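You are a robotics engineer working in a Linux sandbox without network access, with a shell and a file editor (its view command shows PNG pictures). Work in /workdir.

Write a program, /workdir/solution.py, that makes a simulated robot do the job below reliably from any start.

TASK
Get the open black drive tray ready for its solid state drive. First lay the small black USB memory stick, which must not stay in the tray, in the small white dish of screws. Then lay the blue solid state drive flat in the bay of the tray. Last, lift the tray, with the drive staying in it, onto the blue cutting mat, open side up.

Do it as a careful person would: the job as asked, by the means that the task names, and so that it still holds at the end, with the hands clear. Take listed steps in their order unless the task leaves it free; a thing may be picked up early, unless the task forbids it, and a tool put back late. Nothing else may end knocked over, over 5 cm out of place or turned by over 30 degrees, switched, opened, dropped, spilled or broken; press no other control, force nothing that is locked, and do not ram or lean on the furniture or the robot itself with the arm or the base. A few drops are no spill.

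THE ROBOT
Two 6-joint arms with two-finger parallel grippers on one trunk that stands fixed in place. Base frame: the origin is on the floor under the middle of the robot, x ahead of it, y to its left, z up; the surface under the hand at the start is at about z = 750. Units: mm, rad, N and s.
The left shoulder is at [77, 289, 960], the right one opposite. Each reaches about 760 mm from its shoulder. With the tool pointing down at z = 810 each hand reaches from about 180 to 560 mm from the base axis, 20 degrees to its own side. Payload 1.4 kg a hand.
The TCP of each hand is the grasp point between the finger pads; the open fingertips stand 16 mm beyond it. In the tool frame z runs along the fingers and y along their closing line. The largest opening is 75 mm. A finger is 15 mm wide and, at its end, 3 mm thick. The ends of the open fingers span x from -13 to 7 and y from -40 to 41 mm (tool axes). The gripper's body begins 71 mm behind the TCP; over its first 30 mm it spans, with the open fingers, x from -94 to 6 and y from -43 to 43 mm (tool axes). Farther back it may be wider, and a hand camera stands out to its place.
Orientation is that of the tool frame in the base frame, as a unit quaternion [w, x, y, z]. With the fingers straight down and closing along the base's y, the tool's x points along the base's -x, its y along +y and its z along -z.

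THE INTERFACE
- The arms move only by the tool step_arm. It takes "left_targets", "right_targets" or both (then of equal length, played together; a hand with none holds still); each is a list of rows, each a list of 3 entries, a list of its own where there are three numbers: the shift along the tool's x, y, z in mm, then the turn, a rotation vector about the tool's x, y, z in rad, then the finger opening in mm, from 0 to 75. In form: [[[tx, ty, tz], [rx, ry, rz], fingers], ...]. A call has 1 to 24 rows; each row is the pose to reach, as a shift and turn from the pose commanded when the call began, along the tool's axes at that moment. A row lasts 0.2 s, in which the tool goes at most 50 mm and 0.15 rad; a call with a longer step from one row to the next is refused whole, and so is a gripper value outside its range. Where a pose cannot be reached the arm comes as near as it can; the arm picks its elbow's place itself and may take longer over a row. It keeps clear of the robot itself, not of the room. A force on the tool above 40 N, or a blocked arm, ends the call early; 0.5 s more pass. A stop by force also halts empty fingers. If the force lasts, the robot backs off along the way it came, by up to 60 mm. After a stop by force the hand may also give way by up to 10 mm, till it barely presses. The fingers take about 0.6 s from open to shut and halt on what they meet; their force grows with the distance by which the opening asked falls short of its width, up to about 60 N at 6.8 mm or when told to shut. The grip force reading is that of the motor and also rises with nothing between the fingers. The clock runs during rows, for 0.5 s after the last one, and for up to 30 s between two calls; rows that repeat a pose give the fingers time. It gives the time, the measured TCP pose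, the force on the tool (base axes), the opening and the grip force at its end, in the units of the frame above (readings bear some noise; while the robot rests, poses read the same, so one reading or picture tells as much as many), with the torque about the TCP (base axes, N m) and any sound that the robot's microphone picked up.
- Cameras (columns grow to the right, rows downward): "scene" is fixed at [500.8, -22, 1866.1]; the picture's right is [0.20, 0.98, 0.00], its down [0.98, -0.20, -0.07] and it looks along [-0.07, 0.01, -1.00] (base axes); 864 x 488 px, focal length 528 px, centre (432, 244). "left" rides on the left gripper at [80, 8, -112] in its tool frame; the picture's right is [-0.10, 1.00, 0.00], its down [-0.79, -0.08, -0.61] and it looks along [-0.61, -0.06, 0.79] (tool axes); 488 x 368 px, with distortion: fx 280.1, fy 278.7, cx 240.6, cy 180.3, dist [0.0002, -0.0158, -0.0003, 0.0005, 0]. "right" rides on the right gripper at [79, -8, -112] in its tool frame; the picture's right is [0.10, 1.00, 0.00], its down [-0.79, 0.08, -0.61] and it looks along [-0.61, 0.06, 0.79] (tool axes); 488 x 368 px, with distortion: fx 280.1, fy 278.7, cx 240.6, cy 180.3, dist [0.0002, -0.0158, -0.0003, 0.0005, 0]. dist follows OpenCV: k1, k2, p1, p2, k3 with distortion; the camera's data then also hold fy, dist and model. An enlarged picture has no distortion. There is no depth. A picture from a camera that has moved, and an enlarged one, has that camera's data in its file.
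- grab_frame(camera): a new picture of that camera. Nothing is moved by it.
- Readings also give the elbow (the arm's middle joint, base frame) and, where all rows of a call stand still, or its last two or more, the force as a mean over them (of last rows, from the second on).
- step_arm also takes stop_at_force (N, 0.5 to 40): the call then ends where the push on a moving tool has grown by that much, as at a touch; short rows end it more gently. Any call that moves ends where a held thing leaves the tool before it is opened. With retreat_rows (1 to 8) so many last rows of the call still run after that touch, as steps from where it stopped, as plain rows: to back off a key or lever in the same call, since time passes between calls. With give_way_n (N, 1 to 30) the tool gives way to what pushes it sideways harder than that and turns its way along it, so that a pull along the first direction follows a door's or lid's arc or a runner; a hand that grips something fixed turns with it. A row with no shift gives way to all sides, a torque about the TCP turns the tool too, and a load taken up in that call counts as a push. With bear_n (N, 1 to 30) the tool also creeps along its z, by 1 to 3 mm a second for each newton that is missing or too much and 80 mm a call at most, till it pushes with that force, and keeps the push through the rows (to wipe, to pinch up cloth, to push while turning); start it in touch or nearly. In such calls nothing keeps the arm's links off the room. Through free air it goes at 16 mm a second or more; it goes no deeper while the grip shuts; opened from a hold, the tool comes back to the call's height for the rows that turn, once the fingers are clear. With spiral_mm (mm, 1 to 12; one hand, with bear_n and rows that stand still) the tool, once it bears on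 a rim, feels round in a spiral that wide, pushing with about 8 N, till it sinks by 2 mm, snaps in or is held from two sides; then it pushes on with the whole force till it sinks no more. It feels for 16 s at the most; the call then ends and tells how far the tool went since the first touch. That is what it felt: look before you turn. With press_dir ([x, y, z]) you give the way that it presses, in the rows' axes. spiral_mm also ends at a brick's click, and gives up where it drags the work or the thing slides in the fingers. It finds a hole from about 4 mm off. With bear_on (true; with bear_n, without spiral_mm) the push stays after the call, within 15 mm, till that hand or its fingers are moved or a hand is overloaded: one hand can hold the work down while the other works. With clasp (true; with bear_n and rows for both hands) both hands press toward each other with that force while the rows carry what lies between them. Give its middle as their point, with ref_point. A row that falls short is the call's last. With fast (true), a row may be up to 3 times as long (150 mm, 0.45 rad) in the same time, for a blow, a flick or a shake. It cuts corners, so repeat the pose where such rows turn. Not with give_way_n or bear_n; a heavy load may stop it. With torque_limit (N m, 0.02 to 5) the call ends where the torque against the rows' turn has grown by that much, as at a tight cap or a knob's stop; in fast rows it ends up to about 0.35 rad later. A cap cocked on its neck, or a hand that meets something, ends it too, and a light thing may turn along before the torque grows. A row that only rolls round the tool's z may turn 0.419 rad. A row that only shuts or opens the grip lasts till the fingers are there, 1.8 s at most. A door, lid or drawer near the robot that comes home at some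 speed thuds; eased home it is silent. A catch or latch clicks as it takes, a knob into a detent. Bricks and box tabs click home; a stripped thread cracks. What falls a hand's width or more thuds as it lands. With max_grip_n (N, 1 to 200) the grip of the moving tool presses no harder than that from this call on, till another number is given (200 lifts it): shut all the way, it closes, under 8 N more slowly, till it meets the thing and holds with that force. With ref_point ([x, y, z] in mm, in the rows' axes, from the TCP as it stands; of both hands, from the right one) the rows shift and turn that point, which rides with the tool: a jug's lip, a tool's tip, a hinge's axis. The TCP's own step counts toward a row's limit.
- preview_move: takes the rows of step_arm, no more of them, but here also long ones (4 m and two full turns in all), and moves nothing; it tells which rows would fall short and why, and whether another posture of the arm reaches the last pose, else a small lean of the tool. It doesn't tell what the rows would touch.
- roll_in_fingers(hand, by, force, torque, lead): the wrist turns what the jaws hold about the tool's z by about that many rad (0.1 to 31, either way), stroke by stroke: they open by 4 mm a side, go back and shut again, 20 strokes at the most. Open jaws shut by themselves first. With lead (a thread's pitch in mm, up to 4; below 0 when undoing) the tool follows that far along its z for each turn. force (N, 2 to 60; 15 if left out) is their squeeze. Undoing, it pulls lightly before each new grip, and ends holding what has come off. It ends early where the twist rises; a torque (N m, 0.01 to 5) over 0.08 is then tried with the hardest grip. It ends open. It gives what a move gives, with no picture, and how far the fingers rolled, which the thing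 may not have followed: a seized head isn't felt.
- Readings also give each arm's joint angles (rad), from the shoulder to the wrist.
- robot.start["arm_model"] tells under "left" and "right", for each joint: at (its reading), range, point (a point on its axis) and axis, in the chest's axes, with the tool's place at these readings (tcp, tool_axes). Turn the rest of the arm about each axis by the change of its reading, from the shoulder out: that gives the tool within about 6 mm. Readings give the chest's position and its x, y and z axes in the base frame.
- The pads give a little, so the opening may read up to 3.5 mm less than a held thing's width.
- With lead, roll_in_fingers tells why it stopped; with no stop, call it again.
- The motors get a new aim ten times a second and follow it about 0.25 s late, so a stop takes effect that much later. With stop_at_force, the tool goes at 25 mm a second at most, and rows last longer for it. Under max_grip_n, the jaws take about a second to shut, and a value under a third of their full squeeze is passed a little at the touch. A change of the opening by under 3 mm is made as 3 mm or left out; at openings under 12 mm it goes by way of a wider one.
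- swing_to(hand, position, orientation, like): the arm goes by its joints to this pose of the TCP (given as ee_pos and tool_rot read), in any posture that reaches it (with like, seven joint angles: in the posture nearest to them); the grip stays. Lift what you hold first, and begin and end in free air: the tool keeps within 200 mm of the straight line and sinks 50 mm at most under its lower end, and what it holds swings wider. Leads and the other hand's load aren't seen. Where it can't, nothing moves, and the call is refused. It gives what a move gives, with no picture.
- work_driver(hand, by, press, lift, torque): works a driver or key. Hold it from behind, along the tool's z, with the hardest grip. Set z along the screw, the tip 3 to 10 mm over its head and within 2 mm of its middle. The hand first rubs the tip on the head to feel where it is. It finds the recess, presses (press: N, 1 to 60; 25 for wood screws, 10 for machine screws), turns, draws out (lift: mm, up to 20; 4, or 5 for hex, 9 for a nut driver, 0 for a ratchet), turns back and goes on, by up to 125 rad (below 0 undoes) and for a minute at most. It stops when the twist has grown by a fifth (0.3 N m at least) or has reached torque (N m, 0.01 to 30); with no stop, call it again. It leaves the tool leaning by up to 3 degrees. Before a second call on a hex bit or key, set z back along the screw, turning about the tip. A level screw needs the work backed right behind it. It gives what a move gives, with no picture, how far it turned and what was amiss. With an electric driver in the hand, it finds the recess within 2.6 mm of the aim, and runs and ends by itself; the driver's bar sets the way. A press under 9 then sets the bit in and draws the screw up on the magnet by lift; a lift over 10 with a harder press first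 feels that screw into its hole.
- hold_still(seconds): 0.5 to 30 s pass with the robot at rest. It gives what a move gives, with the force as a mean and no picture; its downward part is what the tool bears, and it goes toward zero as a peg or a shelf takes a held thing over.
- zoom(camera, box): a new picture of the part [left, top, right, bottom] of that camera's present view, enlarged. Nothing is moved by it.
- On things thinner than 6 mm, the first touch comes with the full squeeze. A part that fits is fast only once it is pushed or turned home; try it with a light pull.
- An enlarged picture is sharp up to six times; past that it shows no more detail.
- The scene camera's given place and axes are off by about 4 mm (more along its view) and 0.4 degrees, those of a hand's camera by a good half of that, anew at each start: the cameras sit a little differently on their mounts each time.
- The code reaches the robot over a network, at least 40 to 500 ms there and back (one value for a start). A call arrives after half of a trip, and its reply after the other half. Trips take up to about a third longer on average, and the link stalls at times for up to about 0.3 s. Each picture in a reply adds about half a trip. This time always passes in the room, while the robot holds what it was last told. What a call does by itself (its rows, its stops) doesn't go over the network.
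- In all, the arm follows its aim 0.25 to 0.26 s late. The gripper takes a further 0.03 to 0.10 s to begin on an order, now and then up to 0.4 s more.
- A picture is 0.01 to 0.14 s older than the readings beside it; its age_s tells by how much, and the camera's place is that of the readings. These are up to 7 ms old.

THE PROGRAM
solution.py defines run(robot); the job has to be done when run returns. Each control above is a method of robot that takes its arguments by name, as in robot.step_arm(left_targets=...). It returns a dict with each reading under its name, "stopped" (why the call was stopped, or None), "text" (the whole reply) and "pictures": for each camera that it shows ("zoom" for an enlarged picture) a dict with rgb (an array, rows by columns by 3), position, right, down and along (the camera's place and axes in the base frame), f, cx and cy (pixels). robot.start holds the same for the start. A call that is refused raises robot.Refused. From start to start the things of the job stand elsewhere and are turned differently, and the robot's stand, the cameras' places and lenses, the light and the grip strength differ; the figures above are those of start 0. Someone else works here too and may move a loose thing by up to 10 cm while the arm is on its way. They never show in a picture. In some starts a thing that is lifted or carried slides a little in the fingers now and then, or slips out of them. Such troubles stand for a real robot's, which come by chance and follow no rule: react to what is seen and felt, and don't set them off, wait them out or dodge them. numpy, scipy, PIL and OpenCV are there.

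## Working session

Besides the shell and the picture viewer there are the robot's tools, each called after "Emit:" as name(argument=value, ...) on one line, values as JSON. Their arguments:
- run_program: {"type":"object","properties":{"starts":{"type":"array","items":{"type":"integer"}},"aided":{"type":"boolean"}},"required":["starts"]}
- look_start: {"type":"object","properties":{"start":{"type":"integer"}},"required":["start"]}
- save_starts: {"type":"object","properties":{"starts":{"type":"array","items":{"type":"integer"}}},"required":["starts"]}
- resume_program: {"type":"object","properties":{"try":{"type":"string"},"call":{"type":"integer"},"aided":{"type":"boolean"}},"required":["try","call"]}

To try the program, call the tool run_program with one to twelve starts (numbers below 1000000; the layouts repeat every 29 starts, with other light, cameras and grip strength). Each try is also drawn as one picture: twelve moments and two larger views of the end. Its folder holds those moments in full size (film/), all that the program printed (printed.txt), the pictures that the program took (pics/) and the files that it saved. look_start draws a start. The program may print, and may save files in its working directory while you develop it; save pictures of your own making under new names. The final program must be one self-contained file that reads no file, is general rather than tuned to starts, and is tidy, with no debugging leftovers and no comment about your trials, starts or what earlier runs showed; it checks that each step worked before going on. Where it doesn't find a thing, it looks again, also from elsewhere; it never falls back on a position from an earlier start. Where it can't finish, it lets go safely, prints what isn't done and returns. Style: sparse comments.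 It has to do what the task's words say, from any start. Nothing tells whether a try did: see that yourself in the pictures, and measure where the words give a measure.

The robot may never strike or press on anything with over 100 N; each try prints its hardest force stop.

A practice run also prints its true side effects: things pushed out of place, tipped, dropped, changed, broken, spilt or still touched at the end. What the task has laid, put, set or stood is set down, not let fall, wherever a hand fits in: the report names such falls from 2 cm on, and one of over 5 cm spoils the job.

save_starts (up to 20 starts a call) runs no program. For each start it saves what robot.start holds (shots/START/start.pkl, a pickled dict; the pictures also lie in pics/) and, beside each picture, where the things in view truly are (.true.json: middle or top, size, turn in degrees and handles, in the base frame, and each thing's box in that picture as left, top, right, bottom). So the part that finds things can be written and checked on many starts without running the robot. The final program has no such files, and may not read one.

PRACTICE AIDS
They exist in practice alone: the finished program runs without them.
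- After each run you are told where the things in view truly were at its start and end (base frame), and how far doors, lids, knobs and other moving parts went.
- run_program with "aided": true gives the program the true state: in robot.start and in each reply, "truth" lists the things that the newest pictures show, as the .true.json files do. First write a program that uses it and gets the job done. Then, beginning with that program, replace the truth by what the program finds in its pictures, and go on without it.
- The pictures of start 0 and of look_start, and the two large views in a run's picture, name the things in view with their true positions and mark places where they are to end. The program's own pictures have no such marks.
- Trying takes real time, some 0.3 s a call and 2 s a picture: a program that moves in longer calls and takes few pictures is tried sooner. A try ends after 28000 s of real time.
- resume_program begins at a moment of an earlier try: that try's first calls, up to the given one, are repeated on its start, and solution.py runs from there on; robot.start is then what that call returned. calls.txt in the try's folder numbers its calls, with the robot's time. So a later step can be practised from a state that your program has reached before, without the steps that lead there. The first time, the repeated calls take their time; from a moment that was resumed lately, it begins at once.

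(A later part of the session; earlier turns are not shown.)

```bash
cd /workdir/dev; cat kin.py view.py shapes.py track.py
```

```text
import numpy as np
import cv2

PI = np.pi


def rotv(v):
    return cv2.Rodrigues(np.asarray(v, float))[0]


def logm(R):
    w = np.array([R[2, 1] - R[1, 2], R[0, 2] - R[2, 0], R[1, 0] - R[0, 1]]) / 2
    s, c = np.linalg.norm(w), (np.trace(R) - 1) / 2
    if c < -0.99:
        return cv2.Rodrigues(np.ascontiguousarray(R))[0].ravel()
    return w if s < 1e-9 else w / s * np.arctan2(s, c)


def rz(a):
    return rotv([0, 0, a])


def pose(R=None, p=(0, 0, 0)):
    T = np.eye(4)
    if R is not None:
        T[:3, :3] = R
    T[:3, 3] = p
    return T


def inv(T):
    return pose(T[:3, :3].T, -T[:3, :3].T @ T[:3, 3])


def apply(T, P):
    return np.asarray(P, float) @ T[:3, :3].T + T[:3, 3]


def wrap(a):
    return (a + PI) % (2 * PI) - PI


def nearest_rotation(M):
    u, _, vt = np.linalg.svd(M)
    return u @ vt


def quat_pose(p, q):
    w, v = q[0], np.array(q[1:], float)
    n = np.linalg.norm(v)
    return pose(rotv(v / max(n, 1e-9) * 2 * np.arctan2(n, w)), p)


def yaw_of(T):
    return np.arctan2(-T[0, 1], T[1, 1])


def raised(T, dz):
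    return pose(T[:3, :3], T[:3, 3] + (0, 0, dz))


def down(yaw, pitch=0.0):
    return rz(yaw) @ np.diag([-1.0, 1, -1]) @ rotv([0, -pitch, 0])


class Chain:
    MIDDLE = np.array([0, 0, PI / 2, 0, PI / 2, 0])

    def __init__(self, model, chest):
        use = [i for i, a in enumerate(model['axis']) if np.linalg.norm(a) > 0.5]
        self.q0 = np.array(model['at'])[use]
        self.limits = np.array(model['range'])[use]
        self.points = np.array(model['point'])[use] + chest
        axes = np.array(model['axis'])[use]
        self.axes = axes / np.linalg.norm(axes, axis=1)[:, None]
        self.T0 = pose(nearest_rotation(np.array(model['tool_axes']).T), np.array(model['tcp']) + chest)
        T, p, a = self.fk(self.MIDDLE, True)
        self.base = p[0, :2]
        self.sign = np.sign([a[0, 2], a[4, 2], a[5, 0]])
        self.R0 = np.round(T[:3, :3])
        wrist = np.array([p[4, 0], p[4, 1], p[5, 2]])
        self.wrist = apply(inv(T), wrist)
        self.shoulder = np.array([p[1, 0] - p[0, 0], p[1, 2]])
        self.upper = p[2, 2] - p[1, 2]
        fore = p[3] - p[2]
        self.fore, self.crook = np.hypot(fore[0], fore[2]), np.arctan2(fore[2], fore[0])
        self.hand = wrist[0] - p[3, 0]

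    def fk(self, q, full=False):
        T, points, axes = np.eye(4), [], []
        for p, a, d in zip(self.points, self.axes, q - self.q0):
            points.append(apply(T, p))
            axes.append(T[:3, :3] @ a)
            R = rotv(a * d)
            T = T @ pose(R, p - R @ p)
        return (T @ self.T0, np.array(points), np.array(axes)) if full else T @ self.T0

    def ik(self, T):
        """Joint angles for a pose, and how far the nearest joint is from its end (below 0: out of reach)."""
        w = apply(T, self.wrist)
        dx, dy = w[:2] - self.base
        azimuth = np.arctan2(dy, dx)
        M = rz(-azimuth) @ T[:3, :3] @ self.R0.T
        dip = np.arctan2(-M[2, 0], M[0, 0])
        swing = np.arcsin(np.clip(M[1, 0], -1, 1))
        roll = np.arctan2(-M[1, 2], M[1, 1])
        r = np.hypot(dx, dy) - self.hand * np.cos(dip) - self.shoulder[0]
        h = w[2] + self.hand * np.sin(dip) - self.shoulder[1]
        c = (r * r + h * h - self.upper ** 2 - self.fore ** 2) / (2 * self.upper * self.fore)
        bend = np.arccos(np.clip(c, -1, 1))
        q2 = np.arctan2(r, h) - np.arctan2(self.fore * np.sin(bend), self.upper + self.fore * np.cos(bend))
        q3 = bend + self.crook
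        q = np.array([azimuth * self.sign[0], q2, q3, dip - q2 - q3 + PI / 2,
                      PI / 2 + swing * self.sign[1], roll * self.sign[2]])
        room = min((q - self.limits[:, 0]).min(), (self.limits[:, 1] - q).min(), bend - 0.3 if c < 1 else 0.7 - c)
        return q, room
from kin import *


GREY, BLUE, TINT, CYAN = range(4)


class View:
    """A picture with its lens, its place (camera to base) and a mask of the pixels that may be used."""

    def __init__(self, pic):
        self.rgb = np.ascontiguousarray(pic['rgb'])
        self.h, self.w = self.rgb.shape[:2]
        axes = np.array([pic['right'], pic['down'], pic['along']], float).T
        self.T = pose(nearest_rotation(axes), pic['position'])
        self.f = np.array([pic['f'], pic.get('fy', pic['f'])], float)
        self.c = np.array([pic['cx'], pic['cy']], float) - 0.5
        self.dist = np.array(pic.get('dist', np.zeros(5)), float)
        r, g, b = cv2.split(self.rgb.astype(np.float32))
        self.layers = [np.log(0.35 * r + 0.5 * g + 0.15 * b + 25), np.log(b + 25), 2 * (b - g) / (b + g + 30),
                       ((g > r + 25) & (b > r + 45) & (g > 120)).astype(np.float32)]
        self.free = np.pad(np.ones((self.h - 8, self.w - 8), np.uint8), 4)

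    def pixels(self, C):
        z = np.maximum(C[..., 2], 1.0)
        x, y = np.clip(C[..., 0] / z, -1.6, 1.6), np.clip(C[..., 1] / z, -1.6, 1.6)
        if self.dist.any():
            k1, k2, p1, p2, k3 = self.dist
            r = x * x + y * y
            x, y = x * k + 2 * p1 * x * y + p2 * (r + 2 * x * x), y * k + 2 * p2 * x * y + p1 * (r + 2 * y * y)
        return np.stack([x, y], -1) * self.f + self.c

    def project(self, P):
        return self.pixels(apply(inv(self.T), P))

    def on_plane(self, uv, z):
        xy = (np.asarray(uv, float) - self.c) / self.f
        d = np.concatenate([xy, np.ones_like(xy[..., :1])], -1) @ self.T[:3, :3].T
        return self.T[:3, 3] + d * ((z - self.T[2, 3]) / d[..., 2])[..., None]

    def plan(self, image, F, xs, ys, z=0.0):
        """The image as it lies on the plane z of frame F; rows follow ys, columns xs."""
        X, Y = np.meshgrid(xs, ys)
        uv = self.project(apply(F, np.stack([X, Y, np.full_like(X, z, dtype=float)], -1))).astype(np.float32)
        return cv2.remap(image, uv[..., 0], uv[..., 1], cv2.INTER_LINEAR)

    def hide(self, P):
        """Masks what the convex body with these corners covers."""
        hull = cv2.convexHull(np.round(self.project(P)).astype(np.int32))
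        cv2.fillConvexPoly(self.free, hull, 0)
        cv2.polylines(self.free, [hull], True, 0, 7)

    def sample(self, image, uv):
        i, j = np.clip(np.round(uv).astype(int), 0, [self.w - 1, self.h - 1]).T
        return image[j, i]

    def box(self, P, least):
        """The part of the picture that shows these points, at least so many pixels across."""
        uv = np.clip(self.project(P), 0, [self.w, self.h])
        half = np.minimum(np.maximum(np.ptp(uv, axis=0), least), [self.w, self.h]) / 2
        middle = np.clip((uv.min(0) + uv.max(0)) / 2, half, [self.w, self.h] - half)
        return [int(a) for a in np.r_[middle - half, middle + half]]
from view import *


def line(a, b, z, step=4.0):
    """Edge samples (point, normal, direction) from a to b; the normal points to the right of the way."""
    a, b = np.array(a, float), np.array(b, float)
    length = np.linalg.norm(b - a)
    n = max(1, int(round(length / step)))
    d = (b - a) / length
    return np.array([[*(a + (b - a) * (k + 0.5) / n), z, d[1], -d[0], 0, d[0], d[1], 0] for k in range(n)])


def ring(x0, x1, y0, y1, z, r=0.0, step=3.0):
    """Samples round a rectangle with rounded corners; the normals point outward."""
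    gap = max(r, 1.0)
    parts = [line((x0 + gap, y0), (x1 - gap, y0), z, step), line((x1 - gap, y1), (x0 + gap, y1), z, step),
             line((x1, y0 + gap), (x1, y1 - gap), z, step), line((x0, y1 - gap), (x0, y0 + gap), z, step)]
    n = int(round(r * PI / 2 / step))
    for k, (x, y) in enumerate([(x1 - r, y1 - r), (x0 + r, y1 - r), (x0 + r, y0 + r), (x1 - r, y0 + r)]):
        for a in (k + (np.arange(n) + 0.5) / max(n, 1)) * PI / 2:
            c, s = np.cos(a), np.sin(a)
            parts.append([[x + r * c, y + r * s, z, c, s, 0, -s, c, 0]])
    return np.vstack(parts)


def block(xs, ys, zs):
    return np.array([[x, y, z] for x in xs for y in ys for z in zs], float)


class Shape:
    """The edges of a thing that stands on z = 0.

    Each group is (samples, sign, layer): sign 1 is brighter inside, -1 darker, 0 either.
    Levels are the heights whose edges serve the first search; solids are boxes that hide edges.
    mark(mean) rates the colours from 0 to 1, given mean(layer, points).
    """

    def __init__(self, name, size, groups, levels=(), enough=0.6, cell=2.0, solids=(), mark=lambda mean: 1.0):
        self.name, self.levels, self.enough, self.cell = name, levels, enough, cell
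        self.solids, self.mark = np.array(solids, float), mark
        self.P, self.N, self.D = np.hsplit(np.vstack([g[0] for g in groups]), 3)
        self.sign, self.layer = (np.concatenate([np.full(len(g[0]), g[k]) for g in groups]) for k in (1, 2))
        self.corners = block((-0.5, 0.5), (-0.5, 0.5), (0, 1)) * size
        self.radius = np.hypot(*size[:2]) / 2

    def seen_from(self, eye):
        seen = np.ones(len(self.P), bool)
        ray = eye - self.P
        ray[np.abs(ray) < 1e-6] = 1e-6
        for box in self.solids:
            a, b = (box[0::2] + 0.25 - self.P) / ray, (box[1::2] - 0.25 - self.P) / ray
            seen &= np.maximum(np.minimum(a, b).max(1), 0) > np.maximum(a, b).min(1)
        return seen


TABLE, FLOOR, RIM = 750.0, 5.0, 31.0
TRAY_BODY = np.vstack([block((68, 86), range(-45, 46, 15), (RIM,)), block(range(-85, 56, 20), (-48, 48), (RIM,))])
TRAY = Shape('tray', (189, 106, RIM), [
    (line((-88, -52.8), (59, -52.8), RIM - 0.9), 0, GREY), (line((59, 52.8), (-88, 52.8), RIM - 0.9), 0, GREY),
    (line((59, -51.1), (-88, -51.1), RIM - 0.9), 1, GREY), (line((-88, 51.1), (59, 51.1), RIM - 0.9), 1, GREY),
    (line((-94.7, 52), (-94.7, -52), RIM + 0.6), 0, GREY), (line((-93.2, -50), (-93.2, 50), RIM + 0.6), 1, GREY),
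    (line((60.1, 50), (60.1, -50), RIM + 0.6, 3), 1, GREY), (line((94.3, -52), (94.3, 52), RIM + 0.6, 3), 0, GREY),
    (line((60, -52.8), (94, -52.8), RIM + 0.6, 3), 0, GREY), (line((94, 52.8), (60, 52.8), RIM + 0.6, 3), 0, GREY),
    (ring(-78, -42, -22.8, 23.3, FLOOR, 12), 0, GREY), (ring(-7, 29, -22.8, 23.3, FLOOR, 12), 0, GREY)],
    levels=(RIM, FLOOR), enough=0.55,
    solids=[(-88, 60, -52.8, -51.1, 0, RIM - 0.9), (-88, 60, 51.1, 52.8, 0, RIM - 0.9),
            (-94.7, -93.2, -53, 53, 0, RIM), (60.1, 94.3, -52.8, 52.8, 0, RIM)],
    mark=lambda mean: 1.1 - 2 * mean(CYAN, TRAY_BODY))
BORDER, LABEL = ring(-46.5, 44, -31.5, 31.5, 7)[:, :3], ring(-39, 33, -24, 24, 7)[:, :3]
DRIVE = Shape('drive', (100, 70, 7), [
    (ring(-50, 50, -35, 35, 6.8), 1, BLUE), (ring(-43.1, 37.1, -28.1, 28.1, 7.1), 1, GREY)],
    levels=(7,), enough=0.7, mark=lambda mean: (mean(TINT, BORDER) - mean(TINT, LABEL)) / 0.2)
HOLLOW, AROUND = ring(-39, 39, -26, 26, 9, 8)[:, :3], ring(-55, 55, -42, 42, 5)[:, :3]
DISH = Shape('dish', (90, 64, 13), [
    (ring(-44.6, 44.6, -31.6, 31.6, 13, 10.5), 1, GREY), (ring(-42.9, 42.9, -29.9, 29.9, 12.8, 9), -1, GREY)],
    levels=(13,), enough=0.55,
    mark=lambda mean: min((mean(GREY, HOLLOW) - mean(GREY, AROUND)) / 0.3, 1.2 - 2 * mean(CYAN, HOLLOW)))
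LETTERS, SHELL = block(range(-19, -1), (-1, 0, 1), (9,)), block(range(-19, -1), (-4.5, 4.5), (9,))
STICK = Shape('stick', (58, 18, 9), [
    (ring(-29, 15.5, -8.6, 8.6, 7, 3, 2), 0, GREY), (ring(15.5, 29, -6, 6, 6.7, 0, 1.5), 0, GREY),
    (ring(-19.7, -1.2, -2.3, 2.3, 9, 0, 1.5), 1, GREY)],
    levels=(8,), enough=0.5, cell=1.0, mark=lambda mean: 0.8 + max(mean(GREY, LETTERS) - mean(GREY, SHELL), 0) / 0.7)

# A finger's far and near edge in the tool frame; y counts outward from its inner face.
FINGER = np.array([(-31.8, 0, -25), (-25, 0, -12), (-19.7, 0, -3), (-15.6, 0, 3), (-10.85, 0, 8), (-7.4, 0, 12),
                   (-3.7, 0, 15.5), (1.2, 0.3, 16), (5.8, 0.1, 16), (7, 2.4, 15), (7, 3.6, 10), (7, 5, 2),
                   (7, 6.4, -6), (7, 7.4, -12), (7, 12.6, -25)])


def fingers(gap):
    """The outline of both fingers as a hand's camera sees it."""
    samples = []
    for side in (-1, 1):
        outline = (FINGER + [0, gap / 2 + 0.14, 0]) * [1, side, 1]
        for k, (a, b) in enumerate(zip(outline, outline[1:])):
            outward = (0, -side, 0) if k < 6 else (0, 0, 1) if k < 8 else (0, side, 0.5)
            n = int(np.linalg.norm(b - a) / 1.2) * (3 if k in (6, 7, 8) else 1)
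            samples += [[*(a + (b - a) * (i + 0.5) / n), *outward, *(b - a)] for i in range(n)]
    return Shape('fingers', (0, 0, 0), [(np.array(samples), -1, GREY)])
from shapes import *


def search(view, shape, F, reach, yaws, count):
    """Likely poses of a shape that stands on frame F's plane within reach (x, y) of its origin."""
    cell = shape.cell
    half = int(shape.radius / cell) + 2
    nx, ny = (int(r / cell) + half for r in reach)
    xs, ys = ((np.arange(3 * (2 * n + 1)) - 3 * n - 1) * cell / 3 for n in (nx, ny))
    image = cv2.GaussianBlur(view.layers[shape.layer[0]], (0, 0), 0.8)
    fields = []
    for z in shape.levels:
        plan = view.plan(image, F, xs, ys, z)
        gx, gy = cv2.Sobel(plan, -1, 1, 0) / 8, cv2.Sobel(plan, -1, 0, 1) / 8
        weight = cv2.erode(view.plan(view.free, F, xs, ys, z), None) / (gx * gx + gy * gy + (0.012 * cell) ** 2)
        for part in ((gx * gx - gy * gy) * weight, 2 * gx * gy * weight):
            part = cv2.resize(part.astype(np.float32), (2 * nx + 1, 2 * ny + 1), interpolation=cv2.INTER_AREA)
            fields.append(cv2.GaussianBlur(part, (0, 0), 1.0))
    fields = np.dstack(fields)
    peaks = []
    for yaw in np.arange(-yaws, yaws, 2.6 * cell / shape.radius):
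        P, N = shape.P @ rz(yaw).T, shape.N @ rz(yaw).T
        template = np.zeros((2 * half + 1, 2 * half + 1, fields.shape[2]), np.float32)
        for k, z in enumerate(shape.levels):
            use = np.abs(P[:, 2] - z) < 1.5
            i, j = np.round(P[use, :2].T / cell).astype(int) + half
            np.add.at(template, (j, i, 2 * k), N[use, 0] ** 2 - N[use, 1] ** 2)
            np.add.at(template, (j, i, 2 * k + 1), 2 * N[use, 0] * N[use, 1])
        score = cv2.matchTemplate(fields, template, cv2.TM_CCORR) / len(P)
        for _ in range(4):
            _, top, _, (i, j) = cv2.minMaxLoc(score)
            x, y = (i + half - nx) * cell, (j + half - ny) * cell
            peaks.append((top * (1 + marked(view, shape, F @ pose(rz(yaw), (x, y, 0)))), x, y, yaw))
            cv2.circle(score, (i, j), 4, -1, -1)
    found = []
    for peak in sorted(peaks, reverse=True):
        if all(np.hypot(peak[1] - o[1], peak[2] - o[2]) > 3.5 * cell or abs(wrap(peak[3] - o[3])) > 0.2
               for o in found):
            found.append(peak)
            if len(found) == count:
                break
    return [F @ pose(rz(yaw), (x, y, 0)) for _, x, y, yaw in found]


def marked(view, shape, T):
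    """How well the shape's colours show at this pose, from 0 to 1."""
    def mean(layer, P):
        uv = view.project(apply(T, P))
        free = view.sample(view.free, uv)
        return float(view.sample(view.layers[layer], uv) @ free) / max(int(free.sum()), 1)
    return np.clip(shape.mark(mean), 0, 1)


def edge_offsets(view, uv, normal, sign, layer, span):
    """For each sample: how far along its normal the strongest edges lie (pixels), and their strengths."""
    step = 0.5 if span < 8 else 1.0
    t = np.arange(-int(span / step) - 4, int(span / step) + 5) * step
    along = normal[:, ::-1] * [1, -1]
    profile = np.zeros((len(uv), len(t)), np.float32)
    for k in np.unique(layer):
        use = layer == k
        for s in (-2, -1, 0, 1, 2):
            Q = ((uv + along * s)[use, None] + normal[use, None] * t[:, None]).astype(np.float32)
            profile[use] += cv2.remap(view.layers[k], Q[..., 0], Q[..., 1], cv2.INTER_LINEAR,
                                      borderMode=cv2.BORDER_REPLICATE) / 5
    slope = np.gradient(cv2.GaussianBlur(profile, (0, 1), 0.7 / step), step, axis=1)
    slope = np.where(sign[:, None] == 0, np.abs(slope), np.maximum(-slope * sign[:, None], 0))
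    left, mid, right, t = slope[:, 2:-4], slope[:, 3:-3], slope[:, 4:-2], t[3:-3]
    peak = mid * ((mid >= left) & (mid > right))
    offset = t + step * np.clip((left - right) / np.minimum(2 * (left - 2 * mid + right), -1e-9), -0.5, 0.5)
    order = np.argsort(-peak, axis=1)[:, :4]
    peak, offset = np.take_along_axis(peak, order, 1), np.take_along_axis(offset, order, 1)
    return offset, peak ** 2 / (peak ** 2 + 0.015 ** 2) * np.sqrt(peak / (peak[:, :1] + 1e-6))


def solve_edges(A, offset, strength, slack, pull, width, guesses):
    """The step x for which most samples meet an edge (A x = offset), sought from several guesses."""
    stiff = np.diag(slack ** -2)
    spread = np.linalg.cholesky(np.linalg.inv(A.T @ A / len(A) * 6 / (0.4 * width) ** 2 + stiff))
    x = np.random.default_rng(0).normal(size=(guesses, A.shape[1])) @ spread.T
    x[0] = 0
    for sigma in np.geomspace(max(0.25 * width, 1.0), 0.9, 9):
        w = strength * np.exp(-0.5 * ((offset - (x @ A.T)[..., None]) / sigma) ** 2)
        w /= (w.sum(-1, keepdims=True) + 0.3) * (2.5 * sigma) ** 2
        H = (A.T * w.sum(-1)[:, None]) @ A + stiff
        x = np.linalg.solve(H, ((w * offset).sum(-1) @ A + stiff @ pull)[..., None])[..., 0]
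    met = (strength * np.exp(-0.5 * ((offset - (x @ A.T)[..., None]) / 1.2) ** 2)).max(-1).mean(-1)
    k = np.argmax(met - 0.003 * (((x - pull) / slack) ** 2).sum(1))
    return x[k], met[k]


def fit(view, shape, T, slack, spans=(4.5, 2, 1, 0.75)):
    """Moves a pose until the shape's edges lie on the picture's; returns a score and the pose.

    slack is the expected error along and about the shape's own axes; spans are search widths in cells.
    """
    prior, slack, score = T, np.array(slack, float), 0.0
    for span in spans:
        C = inv(view.T) @ T
        uv = view.pixels(apply(C, shape.P))
        use = shape.seen_from(inv(C)[:3, 3]) & (view.sample(view.free, uv) > 0)
        if use.mean() < 0.2 or C[2, 3] < 50:
            return 0.0, T
        P, uv = shape.P[use], uv[use]
        J = np.stack([view.pixels(apply(C, P + e * 0.1)) - uv for e in np.eye(3)], -1) * 10
        normal = np.einsum('nij,nj->ni', J, shape.D[use])[:, ::-1] * [1, -1]
        outward = np.sign(np.einsum('ni,nij,nj->n', normal, J, shape.N[use]))
        normal *= (outward / (np.linalg.norm(normal, axis=1) + 1e-9))[:, None]
        g = np.einsum('ni,nij->nj', normal, J)
        width = max(3.0, span * shape.cell * view.f[0] / C[2, 3])
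        offset, strength = edge_offsets(view, uv, normal, shape.sign[use], shape.layer[use], width)
        E = inv(T) @ prior
        x, score = solve_edges(np.hstack([g, np.cross(P, g)]), offset, strength, slack,
                               np.r_[E[:3, 3], logm(E[:3, :3])], width, 24 if span > 1.5 else 1)
        T = T @ pose(rotv(x[3:]), x[:3])
        score *= min(1.0, 0.6 + use.mean())
    return score * marked(view, shape, T), T


def locate(view, shape, F, reach, slack, yaws=PI, count=5):
    """Fitted poses (score, pose) of a shape on frame F's plane, the best first."""
    return sorted((fit(view, shape, T, slack) for T in search(view, shape, F, reach, yaws, count)),
                  key=lambda f: -f[0])


def find_mat(view):
    """The blue mat's frame and half sizes, or None."""
    hue, saturation, value = cv2.split(cv2.cvtColor(cv2.blur(view.rgb, (3, 3)), cv2.COLOR_RGB2HSV))
    blue = (hue > 85) & (hue < 110) & (saturation > 50) & (value > 110)
    if blue.sum() < 2000:
        return None
    blue &= (value > 0.7 * np.median(value[blue])) & (saturation > 0.5 * np.median(saturation[blue]))
    blue = cv2.morphologyEx(blue.astype(np.uint8), cv2.MORPH_CLOSE, np.ones((3, 3)))
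    blue = cv2.morphologyEx(blue, cv2.MORPH_OPEN, np.ones((7, 7)))
    outlines = cv2.findContours(blue, cv2.RETR_EXTERNAL, cv2.CHAIN_APPROX_SIMPLE)[0]
    if not outlines:
        return None
    P = view.on_plane(max(outlines, key=cv2.contourArea)[:, 0], TABLE + 3)
    (x, y), size, angle = cv2.minAreaRect(P[:, :2].astype(np.float32))
    return (pose(rz(np.radians(angle)), (x, y, TABLE + 3)), np.array(size) / 2) if min(size) > 180 else None
```

```bash
cd /workdir/dev; cat arm.py
```

```text
from track import *


class Trouble(Exception):
    pass


class Arm:
    """One arm. Poses are where the hand is believed to be: the readings, corrected by the skew that pictures show."""

    FRICTION = np.array([5, 9, 9, 5, 4, 6]) / 1000
    JAW = np.array([(7, 3, 16), (-4, 3, 16), (7, 6, -4), (-20, 4, -4), (7, 13, -25), (-32, 12, -25), (7, 19, -40),
                    (-48, 22, -42), (8, 24, -55), (-66, 31, -64), (8, 24, -85), (-66, 24, -85)])
    BODY = block((-100, 0), (-45, 45), (-74, -100))

    def __init__(self, robot, side):
        start = robot.start
        self.robot, self.side = robot, side
        self.chain = Chain(start['arm_model'][side], np.array(start['chest position']))
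        self.note(start)
        self.aim, self.opening = self.read, 75.0
        self.lag, self.sag, self.skew = np.zeros(6), np.zeros(6), np.zeros(3)
        self.lens = View(start['pictures'][side])
        self.nominal = self.mount = inv(self.read) @ self.lens.T
        self.calibrated = False
        sign = 1 if side == 'left' else -1
        self.home = pose(down(sign), (230, sign * 500, 980))

    def note(self, reply):
        self.read = quat_pose(reply[self.side + '_ee_pos'], reply[self.side + '_tool_rot'])
        self.gap = reply[self.side + '_finger_gap']

    def bearing(self, T):
        x, y = T[:2, 3] - self.chain.base
        return np.arctan2(y, x)

    def skewed(self, T, sign=1):
        return pose(rotv(sign * rz(self.bearing(T)) @ self.skew) @ T[:3, :3], T[:3, 3])

    @property
    def tool(self):
        return self.skewed(self.read)

    def level(self, X):
        """Learns the hand's skew from the pose of a thing that lies flat; returns that pose, corrected."""
        seen = inv(self.tool) @ X
        turn = rz(-self.bearing(self.read))
        self.skew = logm(rotv(turn @ np.cross(X[:3, 2], (0, 0, 1))) @ rotv(self.skew))
        return self.tool @ seen

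    def ease(self, T, opening=75):
        """1 where a pose is well within reach and clear of the robot's stand, below 0 where it is not."""
        T = self.skewed(T, -1)
        jaw = self.JAW + (0, opening / 2, 0)
        x, y, z = apply(T, np.vstack([jaw, jaw * (1, -1, 1), self.BODY, self.nominal[:3, 3] + (2, 0, -4)])).T
        ahead, above = x - 165, np.maximum(z - 859, 795 - z)
        plate = np.where((ahead > 0) & (above > 0), np.hypot(ahead, above), np.maximum(ahead, above))
        clear = np.minimum(plate, np.hypot(x - self.chain.base[0], y - self.chain.base[1]) - 72)
        clear[-1] -= 22
        return min(self.chain.ik(T)[1] / 0.25, clear.min() / 16, 1.0)

    def between(self, A, B, ts):
        """Poses on an arc round the shoulder that keeps the tool's lean."""
        ends = []
        for T in (A, B):
            bearing = self.bearing(T)
            ends.append([bearing, np.hypot(*(T[:2, 3] - self.chain.base)), T[2, 3], wrap(yaw_of(T) - bearing)])
        a, b = np.array(ends)
        lean = rz(-yaw_of(A)) @ A[:3, :3]
        turn = logm(lean.T @ rz(-yaw_of(B)) @ B[:3, :3])
        poses = []
        for t in ts:
            bearing, r, z, yaw = a + (b - a) * t
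            poses.append(pose(rz(bearing + yaw) @ lean @ rotv(turn * t),
                              [*(self.chain.base + r * rz(bearing)[:2, 0]), z]))
        return poses

    def send(self, aims, **options):
        steps = [inv(self.aim) @ T for T in aims]
        rows = [[D[:3, 3].tolist(), logm(D[:3, :3]).tolist(), self.opening] for D in steps]
        try:
            reply = self.robot.step_arm(**{self.side + '_targets': rows}, **options)
        except self.robot.Refused as refusal:
            raise Trouble(f'a move was refused: {refusal}')
        self.note(reply)
        self.aim = aims[-1]
        if reply['stopped'] or any('out of reach' in key for key in reply):
            self.aim, self.lag, self.sag = self.read, np.zeros(6), np.zeros(6)
            raise Trouble(f'the {self.side} arm stopped short: {reply["stopped"] or "out of reach"}')

    def move(self, T, pace=40.0):
        """Goes to a pose at up to pace mm a row, aiming ahead by what the joints' friction holds back."""
        chain, A, B = self.chain, self.read, self.skewed(T, -1)
        path = self.between(A, B, np.linspace(0, 1, 9))
        steps = [inv(a) @ b for a, b in zip(path, path[1:])]
        rows = 12 * max(max(np.linalg.norm(D[:3, 3]), 350 * np.linalg.norm(logm(D[:3, :3]))) for D in steps) / pace
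        legs = int(rows / 23) + 1
        u = np.linspace(0, 1, int(rows / legs) + 2)[1:]
        for leg in range(legs):
            q, aims = chain.ik(self.read)[0], []
            for W in self.between(self.read, B, u * u * (3 - 2 * u) / (legs - leg)):
                last, q = q, chain.ik(W)[0]
                self.lag = np.clip(self.lag + 8 * (q - last), -self.FRICTION, self.FRICTION)
                aims.append(chain.fk(q + self.lag + self.sag) @ inv(chain.fk(q)) @ W)
            q0, a0 = chain.ik(self.read)[0], chain.ik(self.aim)[0]  # DEV
            self.send(aims + aims[-1:])
            LOG.append(('move', SPY[0].n, self.side, q0, a0, q, chain.ik(self.aim)[0], chain.ik(self.read)[0], self.lag.copy(), self.sag.copy(), W[:3, 3] - self.read[:3, 3], len(aims)))  # DEV
            self.sag = np.clip(chain.ik(self.aim)[0] - chain.ik(self.read)[0] - self.lag, -0.05, 0.05)

    def miss(self, T):
        return T[:3, 3] - self.read[:3, 3]

    def settle(self, T, within, pace=20.0, tries=4):
        self.move(T, pace)
        for _ in range(tries):
            if np.linalg.norm(self.miss(T)) > within:
                self.move(T, pace)

    def touch_down(self, gap, press, depth):
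        """Sinks until the hand trails its aim by press mm, and takes that push off again."""
        start = self.read[2, 3] - self.aim[2, 3]
        for step in [gap + press] + [3] * int(depth / 3):
            self.send([raised(self.aim, -dz) for dz in np.linspace(0, step, int(step / 2) + 2)[1:]])
            trail = self.read[2, 3] - self.aim[2, 3] - start
            log('touch', step, round(trail, 1), self.read[:3, 3].round(1))  # DEV
            if trail > press:
                self.send([raised(self.aim, trail)])
                return
        raise Trouble('nothing was felt under the hand')

    def grip(self, opening, force=200):
        self.opening = float(opening)
        self.send([self.aim] * (5 if opening == 0 else 3), max_grip_n=force)

    def look(self, P=None):
        """A picture from the hand, enlarged round the points P."""
        if P is None:
            view = View(self.robot.grab_frame(camera=self.side)['pictures'][self.side])
        else:
            self.lens.T = self.tool @ self.mount
            view = View(self.robot.zoom(camera=self.side, box=self.lens.box(P, 140))['pictures']['zoom'])
        self.read = view.T @ inv(self.nominal)
        view.T = self.tool @ self.mount
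        return view

    def hide_hand(self, view):
        for side in (-1, 1):
            for part in (self.JAW[:6], self.JAW[4:]):
                P = np.vstack([part + (1, self.gap / 2, 1), part * (1, 0, 1) + (-1, self.gap / 2 - 1, 1)])
                view.hide(apply(self.tool, P * (1, side, 1)))
        view.hide(apply(self.tool, block((-94, 8), (-62, 62), (-62, -90))))

    def calibrate(self):
        """Finds the camera's true place on the hand from the fingers' outline against a bright ground."""
        outline = fingers(self.gap)
        view = self.look(apply(self.tool, outline.P * (1, 1.2, 1) + (0, 0, 12)))
        view.T = self.nominal
        score, T = fit(view, outline, np.eye(4), (4, 4, 4, 0.002, 0.002, 0.002), (4, 1.6, 1, 0.75))
        log('calibrate', self.side, round(score, 2), T[:3, 3].round(1), view=view, shape=outline, T=T)  # DEV
        if score > 0.6:
            self.mount, self.calibrated = inv(T) @ self.nominal, True
```

```bash
cd /workdir/dev; cat job.py; cat devlog.py build.py
```

```text
from arm import *
from itertools import product

BAY = -16.4
FROM_ABOVE = (10, 10, 8, 0.005, 0.005, 0.1)
FROM_HAND = (10, 10, 10, 0.07, 0.07, 0.1)
ON_PLANE = (4, 4, 0.7, 0.01, 0.01, 0.1)
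IN_HAND = (5, 1.5, 4, 0.04, 0.12, 0.03)


def grasp(point, yaw, pitch):
    """The tool's pose with the fingertips' lowest point at this point."""
    R = down(yaw, pitch)
    return pose(R, np.array(point) - [*(12 * R[:2, 2]), (FINGER * (1, 0, 1) @ R[2]).min()])


def flat(T, z=TABLE):
    return pose(rz(yaw_of(T)), (*T[:2, 3], z))


def within(T, shape, F, lo, hi):
    """Whether a shape's corners lie between these bounds (x, y) of frame F."""
    P = apply(inv(F) @ T, shape.corners)[:, :2]
    return (P > lo).all() and (P < hi).all()


class Errand:
    """How one thing is taken and laid down.

    grasps: (cost, tool in the thing's frame); goals: (cost, thing in the receiver's frame);
    stops: heights over the grasp at which the hand looks; carry: the thing's height over the table on its way.
    """

    def __init__(self, thing, receiver, grasps, goals, opening, release, force, width, stops, play, carry, press):
        self.thing, self.receiver, self.grasps, self.goals = thing, receiver, grasps, goals
        self.opening, self.release, self.force, self.width = opening, release, force, width
        self.stops, self.play, self.carry, self.press = stops, play, carry, press


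def grasps(points, pitches):
    return [(cost + 1.5 * abs(pitch), grasp(point, yaw, pitch))
            for (cost, point), yaw, pitch in product(points, (0, PI), np.radians(pitches))]


PITCHES = (0, 8, -8, 15, -15, 22, -22, 30, -30)
STICK_ERRAND = Errand(
    STICK, DISH, grasps([(0, (-5, 0, 2.5))], PITCHES),
    [(abs(skew), pose(rz(yaw + skew), (0, 0, 8))) for yaw in (0, PI) for skew in (0, 0.3, -0.3, 0.6, -0.6)],
    opening=36, release=28, force=20, width=18, stops=(100, 40, 12), play=2.5, carry=43, press=1.5)
DRIVE_ERRAND = Errand(
    DRIVE, TRAY, grasps([(0, (0, 0, 1)), (0.6, (20, 0, 1)), (0.6, (-20, 0, 1))], PITCHES),
    [(0, pose(rz(yaw), (BAY, 0, FLOOR))) for yaw in (0, PI)],
    opening=75, release=75, force=35, width=70, stops=(100, 25, 9), play=0.8, carry=45, press=2.5)
TRAY_ERRAND = Errand(
    TRAY, None, grasps([(0, (0, -52, 14)), (0, (0, 52, 14))], PITCHES + (37,)), None,
    opening=22, release=18, force=200, width=1.7, stops=(100, 28), play=2.0, carry=30, press=5)


class Job:
    def __init__(self, robot):
        self.robot = robot
        self.scene = View(robot.start['pictures']['scene'])
        self.arms = [Arm(robot, 'left'), Arm(robot, 'right')]
        self.seen = {}
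        self.mat = None
        self.load = None

    # Finding things

    def overhead(self, centre, half):
        P = block((-1, 1), (-1, 1), (0,)) * (*half, 0) + (*centre, TABLE)
        return View(self.robot.zoom(camera='scene', box=self.scene.box(P, 80))['pictures']['zoom'])

    def areas(self, shape):
        if shape is STICK:
            areas = [((x, y), (105, 105)) for x in (270, 470) for y in range(-400, 401, 200)]
        else:
            areas = [((390, y), (200, 180)) for y in (0, 330, -330)] + [((660, 0), (120, 260))]
        if shape not in self.seen:
            return areas
        last = self.seen[shape][:2, 3]
        return [(last, (35, 35)), (last, (130, 130))] + sorted(areas, key=lambda area: np.linalg.norm(area[0] - last))

    def from_above(self, shape):
        best, found = shape.enough, None
        for centre, reach in self.areas(shape):
            view = self.overhead(centre, np.add(reach, 0.75 * shape.radius))
            score, T = locate(view, shape, pose(None, (*centre, TABLE)), reach, FROM_ABOVE)[0]
            log('area', shape.name, np.round(centre), round(score, 2), view=view, shape=shape, T=T)  # DEV
            if max(reach) > 40 and score > 0.75 * shape.enough:
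                view = self.overhead(T[:2, 3], (shape.radius + 15,) * 2)
                score, T = locate(view, shape, T, (12, 12), FROM_ABOVE, count=3)[0]
                log('close', shape.name, round(score, 2), view=view, shape=shape, T=T)  # DEV
            if score > best:
                best, found = score, (view, T)
            if best > shape.enough + 0.17:
                break
        return found

    def from_hands(self, shape):
        for arm in self.arms:
            sign = np.sign(arm.home[1, 3])
            for x, y in ((280, 280), (420, 280), (390, 60), (280, 60)):
                arm.move(pose(down(-0.3 * sign, -0.1), (x, sign * y, 910)))
                view = arm.look()
                arm.hide_hand(view)
                score, T = locate(view, shape, pose(None, (x, sign * y, TABLE)), (150, 170), FROM_HAND)[0]
                log('sweep', shape.name, round(score, 2), view=view, shape=shape, T=T)  # DEV
                if score > shape.enough:
                    found = self.sight(arm, shape, T)
                    self.park()
                    return found
            self.park()

    def find(self, shape):
        """Looks for a thing with the hands parked; returns the picture and the thing's pose in it."""
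        found = self.from_above(shape) or self.from_hands(shape)
        if not found:
            raise Trouble(f'the {shape.name} was not found')
        self.seen[shape] = flat(found[1])
        return found

    def inside(self, view, F, shape, z, reach):
        """The pose of a thing that lies at height z in the vessel F, or None."""
        score, T = locate(view, shape, F @ pose(None, (0, 0, z)), reach, ON_PLANE, count=6)[0]
        log('inside', shape.name, round(score, 2), (inv(F) @ T)[:3, 3].round(1), view=view, shape=shape, T=T)  # DEV
        return T if score > shape.enough else None

    def find_mat(self):
        for _ in range(3):
            self.mat = find_mat(View(self.robot.grab_frame(camera='scene')['pictures']['scene']))
            if self.mat:
                return self.mat
        raise Trouble('the mat was not found')

    def sight(self, arm, shape, X, held=None):
        """Finds a thing near X with a hand's camera; returns the picture and the thing's pose."""
        for margin, reach, yaws in ((15, 25, 0.2), (None, 130, PI)):
            view = arm.look(margin and apply(X, shape.corners + np.sign(shape.corners) * (margin, margin, 0)))
            arm.hide_hand(view)
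            if held is not None:
                view.hide(apply(arm.tool, held))
            found = locate(view, shape, X, (reach, reach), FROM_HAND, yaws, 4) + [fit(view, shape, X, FROM_HAND)]
            score, T = max(found, key=lambda f: f[0])
            log('sight', shape.name, round(score, 2), 'shift', (T - X)[:3, 3].round(1), 'tilt', np.degrees(T[:2, 2]).round(1), view=view, shape=shape, T=T)  # DEV
            if score > shape.enough:
                T = arm.level(T)
                view.T = arm.tool @ arm.mount
                self.seen[shape] = flat(T)
                return view, T
        raise Trouble(f'the {shape.name} is not where it was')

    def sight_stick(self, arm, X):
        view, tray = self.sight(arm, TRAY, self.tray)
        X = tray @ inv(self.tray) @ X
        self.tray = tray
        score, T = locate(view, STICK, X, (12, 12), ON_PLANE, 0.3, 3)[0]
        log('stick', round(score, 2), (inv(tray) @ T)[:3, 3].round(1), view=view, shape=STICK, T=T)  # DEV
        if score < STICK.enough:
            raise Trouble('the stick is not where it was')
        return T

    # Moving things

    def park(self):
        for arm in self.arms:
            if np.linalg.norm(arm.miss(arm.home)) > 40:
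                if arm.read[2, 3] < TABLE + 130:
                    arm.move(raised(arm.tool, TABLE + 140 - arm.read[2, 3]), 25)
                arm.opening = 75.0
                arm.move(arm.home)

    def calibrate(self, arm):
        F, half = self.mat
        toward = arm.bearing(F)
        for back, turn in ((190, 0), (150, 0.15), (220, -0.15)):
            if not arm.calibrated:
                T = pose(down(toward + turn, 0.45), (*F[:2, 3], TABLE + 130) - back * rz(toward)[:, 0])
                while arm.ease(T) < 1:
                    T[:3, 3] -= 10 * rz(toward)[:, 0]
                arm.move(T)
                arm.calibrate()

    def ease(self, arm, errand, A, B):
        """How easily an arm takes a thing with the tool at A and lays it down with the tool at B."""
        ease = 1.0
        for T in (B, A, raised(B, 25), raised(A, 25)):
            ease = min(ease, arm.ease(T, errand.opening))
            if ease < 0:
                return ease
        way = arm.between(raised(A, errand.carry), raised(B, errand.carry), np.linspace(0, 1, 6))
        return min(ease, *(arm.ease(T, errand.opening) for T in way))

    def plan(self, errand, X, goals):
        """The best (arm, grasp, goal) for a thing at X, or None; goals are (cost, pose)."""
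        options = []
        for arm, (cost, G) in product(self.arms, errand.grasps):
            A = X @ G
            if arm.ease(A, errand.opening) > 0.3:
                cost += np.linalg.norm(A[:2, 3] - arm.chain.base) / 1000 + 0.1 * abs(wrap(yaw_of(A) - arm.bearing(A)))
                options += [(cost + more + 0.15 * abs(wrap(yaw_of(Y) - yaw_of(X))), arm, G, Y) for more, Y in goals]
        least, best = np.inf, None
        for cost, arm, G, Y in sorted(options, key=lambda option: option[0]):
            if cost > least:
                break
            ease = self.ease(arm, errand, X @ G, Y @ G)
            if ease > 0.3 and cost + 2 * (1 - ease) < least:
                least, best = cost + 2 * (1 - ease), (arm, G, Y)
        if best: log('plan', errand.thing.name, best[0].side, round(least, 2), 'pitch', round(np.degrees(np.arcsin(-best[1][2, 0]))), 'at', (X @ best[1])[:3, 3].round(), round(np.degrees(yaw_of(X @ best[1]))), 'to', (best[2] @ best[1])[:3, 3].round(), round(np.degrees(yaw_of(best[2] @ best[1]))), 'ease', round(self.ease(best[0], errand, X @ best[1], best[2] @ best[1]), 2))  # DEV
        return best

    def take(self, errand, X, goals, sight):
        """Grasps the thing that lies near X; returns the arm, the thing's pose in the hand and its goal."""
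        for _ in range(4):
            plan = self.plan(errand, X, goals)
            if not plan:
                raise Trouble(f'the {errand.thing.name} is out of reach')
            arm, G, Y = plan
            if np.linalg.norm(arm.miss(arm.home)) < 40:
                self.park()
                self.calibrate(arm)
            arm.opening = float(errand.opening)
            arm.move(raised(X @ G, errand.stops[0]))
            was, X = X, sight(arm, X)
            if np.linalg.norm((X - was)[:2, 3]) < 30 and self.ease(arm, errand, X @ G, Y @ G) > 0.2:
                break
        else:
            raise Trouble(f'no way to grasp the {errand.thing.name}')
        for height in errand.stops[1:] + errand.stops[-1:] * 4:
            arm.settle(raised(X @ G, height), errand.play if height == errand.stops[-1] else 4)
            X = sight(arm, X)
            miss = arm.miss(raised(X @ G, height)) @ X[:3, :3]
            log('miss', height, miss.round(1), 'z', round(X[2, 3], 1))  # DEV
            if height == errand.stops[-1] and abs(miss[1]) < errand.play and np.linalg.norm(miss) < 4:
                break
        else:
            raise Trouble(f'the hand did not come to rest over the {errand.thing.name}')
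        arm.settle(X @ G, 1.2, 8, tries=1)
        log('down', (arm.miss(X @ G) @ X[:3, :3]).round(1))  # DEV
        if arm.miss(X @ G)[2] < -3:
            raise Trouble(f'a finger came down on the {errand.thing.name}')
        H = inv(arm.tool) @ X
        H[1, 3] = inv(G)[1, 3]
        arm.grip(0, errand.force)
        self.load = errand, arm, arm.tool
        self.check_grip()
        return arm, H, Y

    def check_grip(self):
        errand, arm, _ = self.load
        log('gap', arm.gap)  # DEV
        if not errand.width - 5 < arm.gap < errand.width + 3:
            self.load = None
            raise Trouble(f'the {errand.thing.name} is not in the fingers')

    def in_hand(self, H):
        """The load's pose in the hand, as the hand's camera sees it now."""
        errand, arm, _ = self.load
        self.check_grip()
        view = arm.look(apply(arm.tool @ H, errand.thing.corners * 1.25))
        arm.hide_hand(view)
        score, T = fit(view, errand.thing, arm.tool @ H, IN_HAND)
        E = inv(arm.tool @ H) @ T; log('in hand', round(score, 2), E[:3, 3].round(1), np.degrees(logm(E[:3, :3])).round(1), view=view, shape=errand.thing, T=T)  # DEV
        return inv(arm.tool) @ T if score > errand.thing.enough else H

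    def carry(self, H, Y, table):
        errand, arm, _ = self.load
        height = table + errand.carry
        arm.move(raised(arm.tool, height - (arm.tool @ H)[2, 3]), 12)
        H = self.in_hand(H)
        arm.settle(flat(arm.tool @ H, height) @ inv(H), 4, 12, tries=1)
        arm.move(flat(Y, height) @ inv(H), 22)
        return self.in_hand(H)

    def lay(self, H, F, Y):
        """Lays the load down at Y in the receiver that stands near F."""
        errand, arm, _ = self.load
        place = inv(F) @ Y
        for height in (errand.carry - place[2, 3], 20):
            F = self.sight(arm, errand.receiver, F, apply(H, errand.thing.corners * 1.06))[1]
            arm.settle(raised(F @ place, height) @ inv(H), 1.5)
        H = self.in_hand(H)
        F = self.sight(arm, errand.receiver, F, apply(H, errand.thing.corners * 1.06))[1]
        arm.settle(raised(F @ place, 12) @ inv(H), 1.5)
        arm.move(raised(F @ place, 4) @ inv(H), 8)
        self.put_down(-arm.miss(F @ place @ inv(H))[2], 9)

    def put_down(self, gap, depth):
        errand, arm, _ = self.load
        arm.touch_down(gap, errand.press, depth)
        self.check_grip()
        arm.grip(errand.release)
        self.load = None
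        arm.move(raised(arm.tool, 45), 12)

    def recover(self):
        if self.load:
            errand, arm, origin = self.load
            if arm.gap > errand.width - 5:
                arm.move(raised(arm.tool, origin[2, 3] + errand.carry - arm.read[2, 3]), 12)
                arm.move(raised(origin, errand.carry), 22)
                arm.move(raised(origin, 6), 12)
                self.put_down(6, 15)
            self.load = None
        for arm in self.arms:
            if arm.opening == 0:
                arm.grip(min(arm.gap + 14, 75))
        self.park()

    # The steps

    def stick_is_in_dish(self):
        view, dish = self.find(DISH)
        stick = self.inside(view, dish, STICK, 5, (25, 20))
        return stick is not None and within(stick, STICK, dish, (-46, -33), (46, 33))

    def drive_is_in_bay(self):
        view, tray = self.find(TRAY)
        drive = self.inside(view, tray @ pose(None, (BAY, 0, 0)), DRIVE, FLOOR, (30, 20))
        return drive is not None and within(drive, DRIVE, tray, (-94, -52), (53, 52))

    def tray_is_on_mat(self):
        F, half = self.find_mat()
        return within(self.seen[TRAY], TRAY, F, 3 - half, half - 3)

    def move_stick(self):
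        errand, dish = STICK_ERRAND, self.seen[DISH]
        view, tray = self.find(TRAY)
        X = self.inside(view, tray @ pose(None, (BAY, 0, 0)), STICK, FLOOR, (70, 45))
        if X is None:
            raise Trouble('the stick was not found')
        self.tray = flat(tray)
        X = self.tray @ inv(tray) @ X
        arm, H, Y = self.take(errand, X, [(cost, dish @ Y) for cost, Y in errand.goals], self.sight_stick)
        self.lay(self.carry(H, Y, self.tray[2, 3]), dish, Y)

    def move_drive(self):
        errand, tray = DRIVE_ERRAND, self.seen[TRAY]
        X = flat(self.find(DRIVE)[1])
        arm, H, Y = self.take(errand, X, [(cost, tray @ Y) for cost, Y in errand.goals],
                              lambda arm, X: self.sight(arm, DRIVE, X)[1])
        self.lay(self.carry(H, Y, (arm.tool @ H)[2, 3]), tray, Y)

    def move_tray(self):
        errand, X = TRAY_ERRAND, self.seen[TRAY]
        F, half = self.mat
        goals = []
        for yaw, margin in product(np.arange(0, 2 * PI, PI / 12), (45, 30, 20, 10, 0, -25)):
            room = half - margin - np.abs(rz(yaw)[:2, :2]) @ TRAY.corners[-1, :2]
            for spot in product((-1, -0.5, 0, 0.5, 1), repeat=2):
                Y = F @ pose(rz(yaw), (*(room * spot), 0))
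                if max(np.abs(spot)) == 1 and Y[0, 3] < F[0, 3]:
                    goals.append(((45 - margin) / 25 + np.linalg.norm((Y - X)[:2, 3]) / 600, Y))
        arm, H, Y = self.take(errand, X, goals, lambda arm, X: self.sight(arm, TRAY, X)[1])
        table = (arm.tool @ H)[2, 3]
        H = self.carry(H, Y, table)
        arm.move(flat(Y, table + 15) @ inv(H), 8)
        self.seen[TRAY] = flat(Y)
        self.put_down(6, 36)

    def work(self):
        """Does the first step that is not done, over and over; returns what is left undone."""
        steps = [(self.stick_is_in_dish, self.move_stick, 'the USB stick is not in the dish'),
                 (self.drive_is_in_bay, self.move_drive, 'the drive is not in the bay'),
                 (self.tray_is_on_mat, self.move_tray, 'the tray is not on the mat')]
        tries = [0] * len(steps)
        k = 0
        while True:
            try:
                self.recover()
                self.find_mat()
                k = next((k for k, step in enumerate(steps) if not step[0]()), None)
                if k is None:
                    return []
                if tries[k] >= 3:
                    break
                tries[k] += 1
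                steps[k][1]()
            except Trouble as trouble:
                print(trouble)
                self.troubles = getattr(self, 'troubles', 0) + 1
                if self.troubles > 4:
                    break
        return [step[2] for step in steps[k:]]


def run(robot):
    for text in Job(robot).work():
        print('Not done:', text)
import pickle, time, traceback
np.set_printoptions(precision=2, suppress=True, linewidth=200)
LOG = []
class Spy:
    def __init__(self, robot):
        self.r = robot; self.start = robot.start; self.Refused = robot.Refused; self.n = 0; self.t = 0
    def __getattr__(self, name):
        def call(**kw):
            r = getattr(self.r, name)(**kw); self.n += 1; self.t = r.get('time', self.t)
            LOG.append(('call', self.n, name, kw, {k: v for k, v in r.items() if k != 'pictures'}))
            extra = [k for k in r if not k.startswith(('left_', 'right_', 'chest')) and k not in ('stopped', 'text', 'time', 'pictures', 'truth') and 'joints allow' not in k and name == 'step_arm']
            if extra or r['stopped']: log('REPLY', r['stopped'], {k: r[k] for k in extra})
            return r
        return call
SPY = []
def log(*a, view=None, shape=None, T=None):
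    text = ' '.join(str(x) for x in a).replace('np.float64', '')
    where = ''
    if T is not None: where = ' @%s %.1f' % (T[:3, 3].round(1), np.degrees(yaw_of(T)))
    OUT.write('%d %.0fs %s%s\n' % (SPY[0].n, SPY[0].t, text, where)); OUT.flush()
    if view is not None:
        LOG.append(('view', SPY[0].n, text, dict(rgb=view.rgb, T=view.T.copy(), f=view.f, c=view.c, dist=view.dist, free=view.free.copy()), shape.name, T))
_run = run
def run(robot):
    global OUT
    OUT = open('dev.txt', 'w')
    SPY.append(Spy(robot))
    import builtins
    globals()['print'] = lambda *a: (builtins.print(*a), log('PRINT', *a))
    try:
        _run(SPY[0])
    finally:
        log('cpu', round(time.process_time()))
        pickle.dump(LOG, open('log.pkl', 'wb'))
import sys,re
main=sys.argv[1]; dev='dev' in sys.argv[2:]
out=[]
for f in ['kin','view','shapes','track','arm',main]+(['devlog'] if dev else []):
    s=open(f'/workdir/dev/{f}.py').read()
    s=re.sub(r'(?m)^from \w+ import \*\n','',s)
    if not dev: s=re.sub(r'(?m)^.*# DEV\n','',s)
    out.append(s.strip('\n'))
open('/workdir/solution.py','w').write('\n\n\n'.join(out)+'\n')
```

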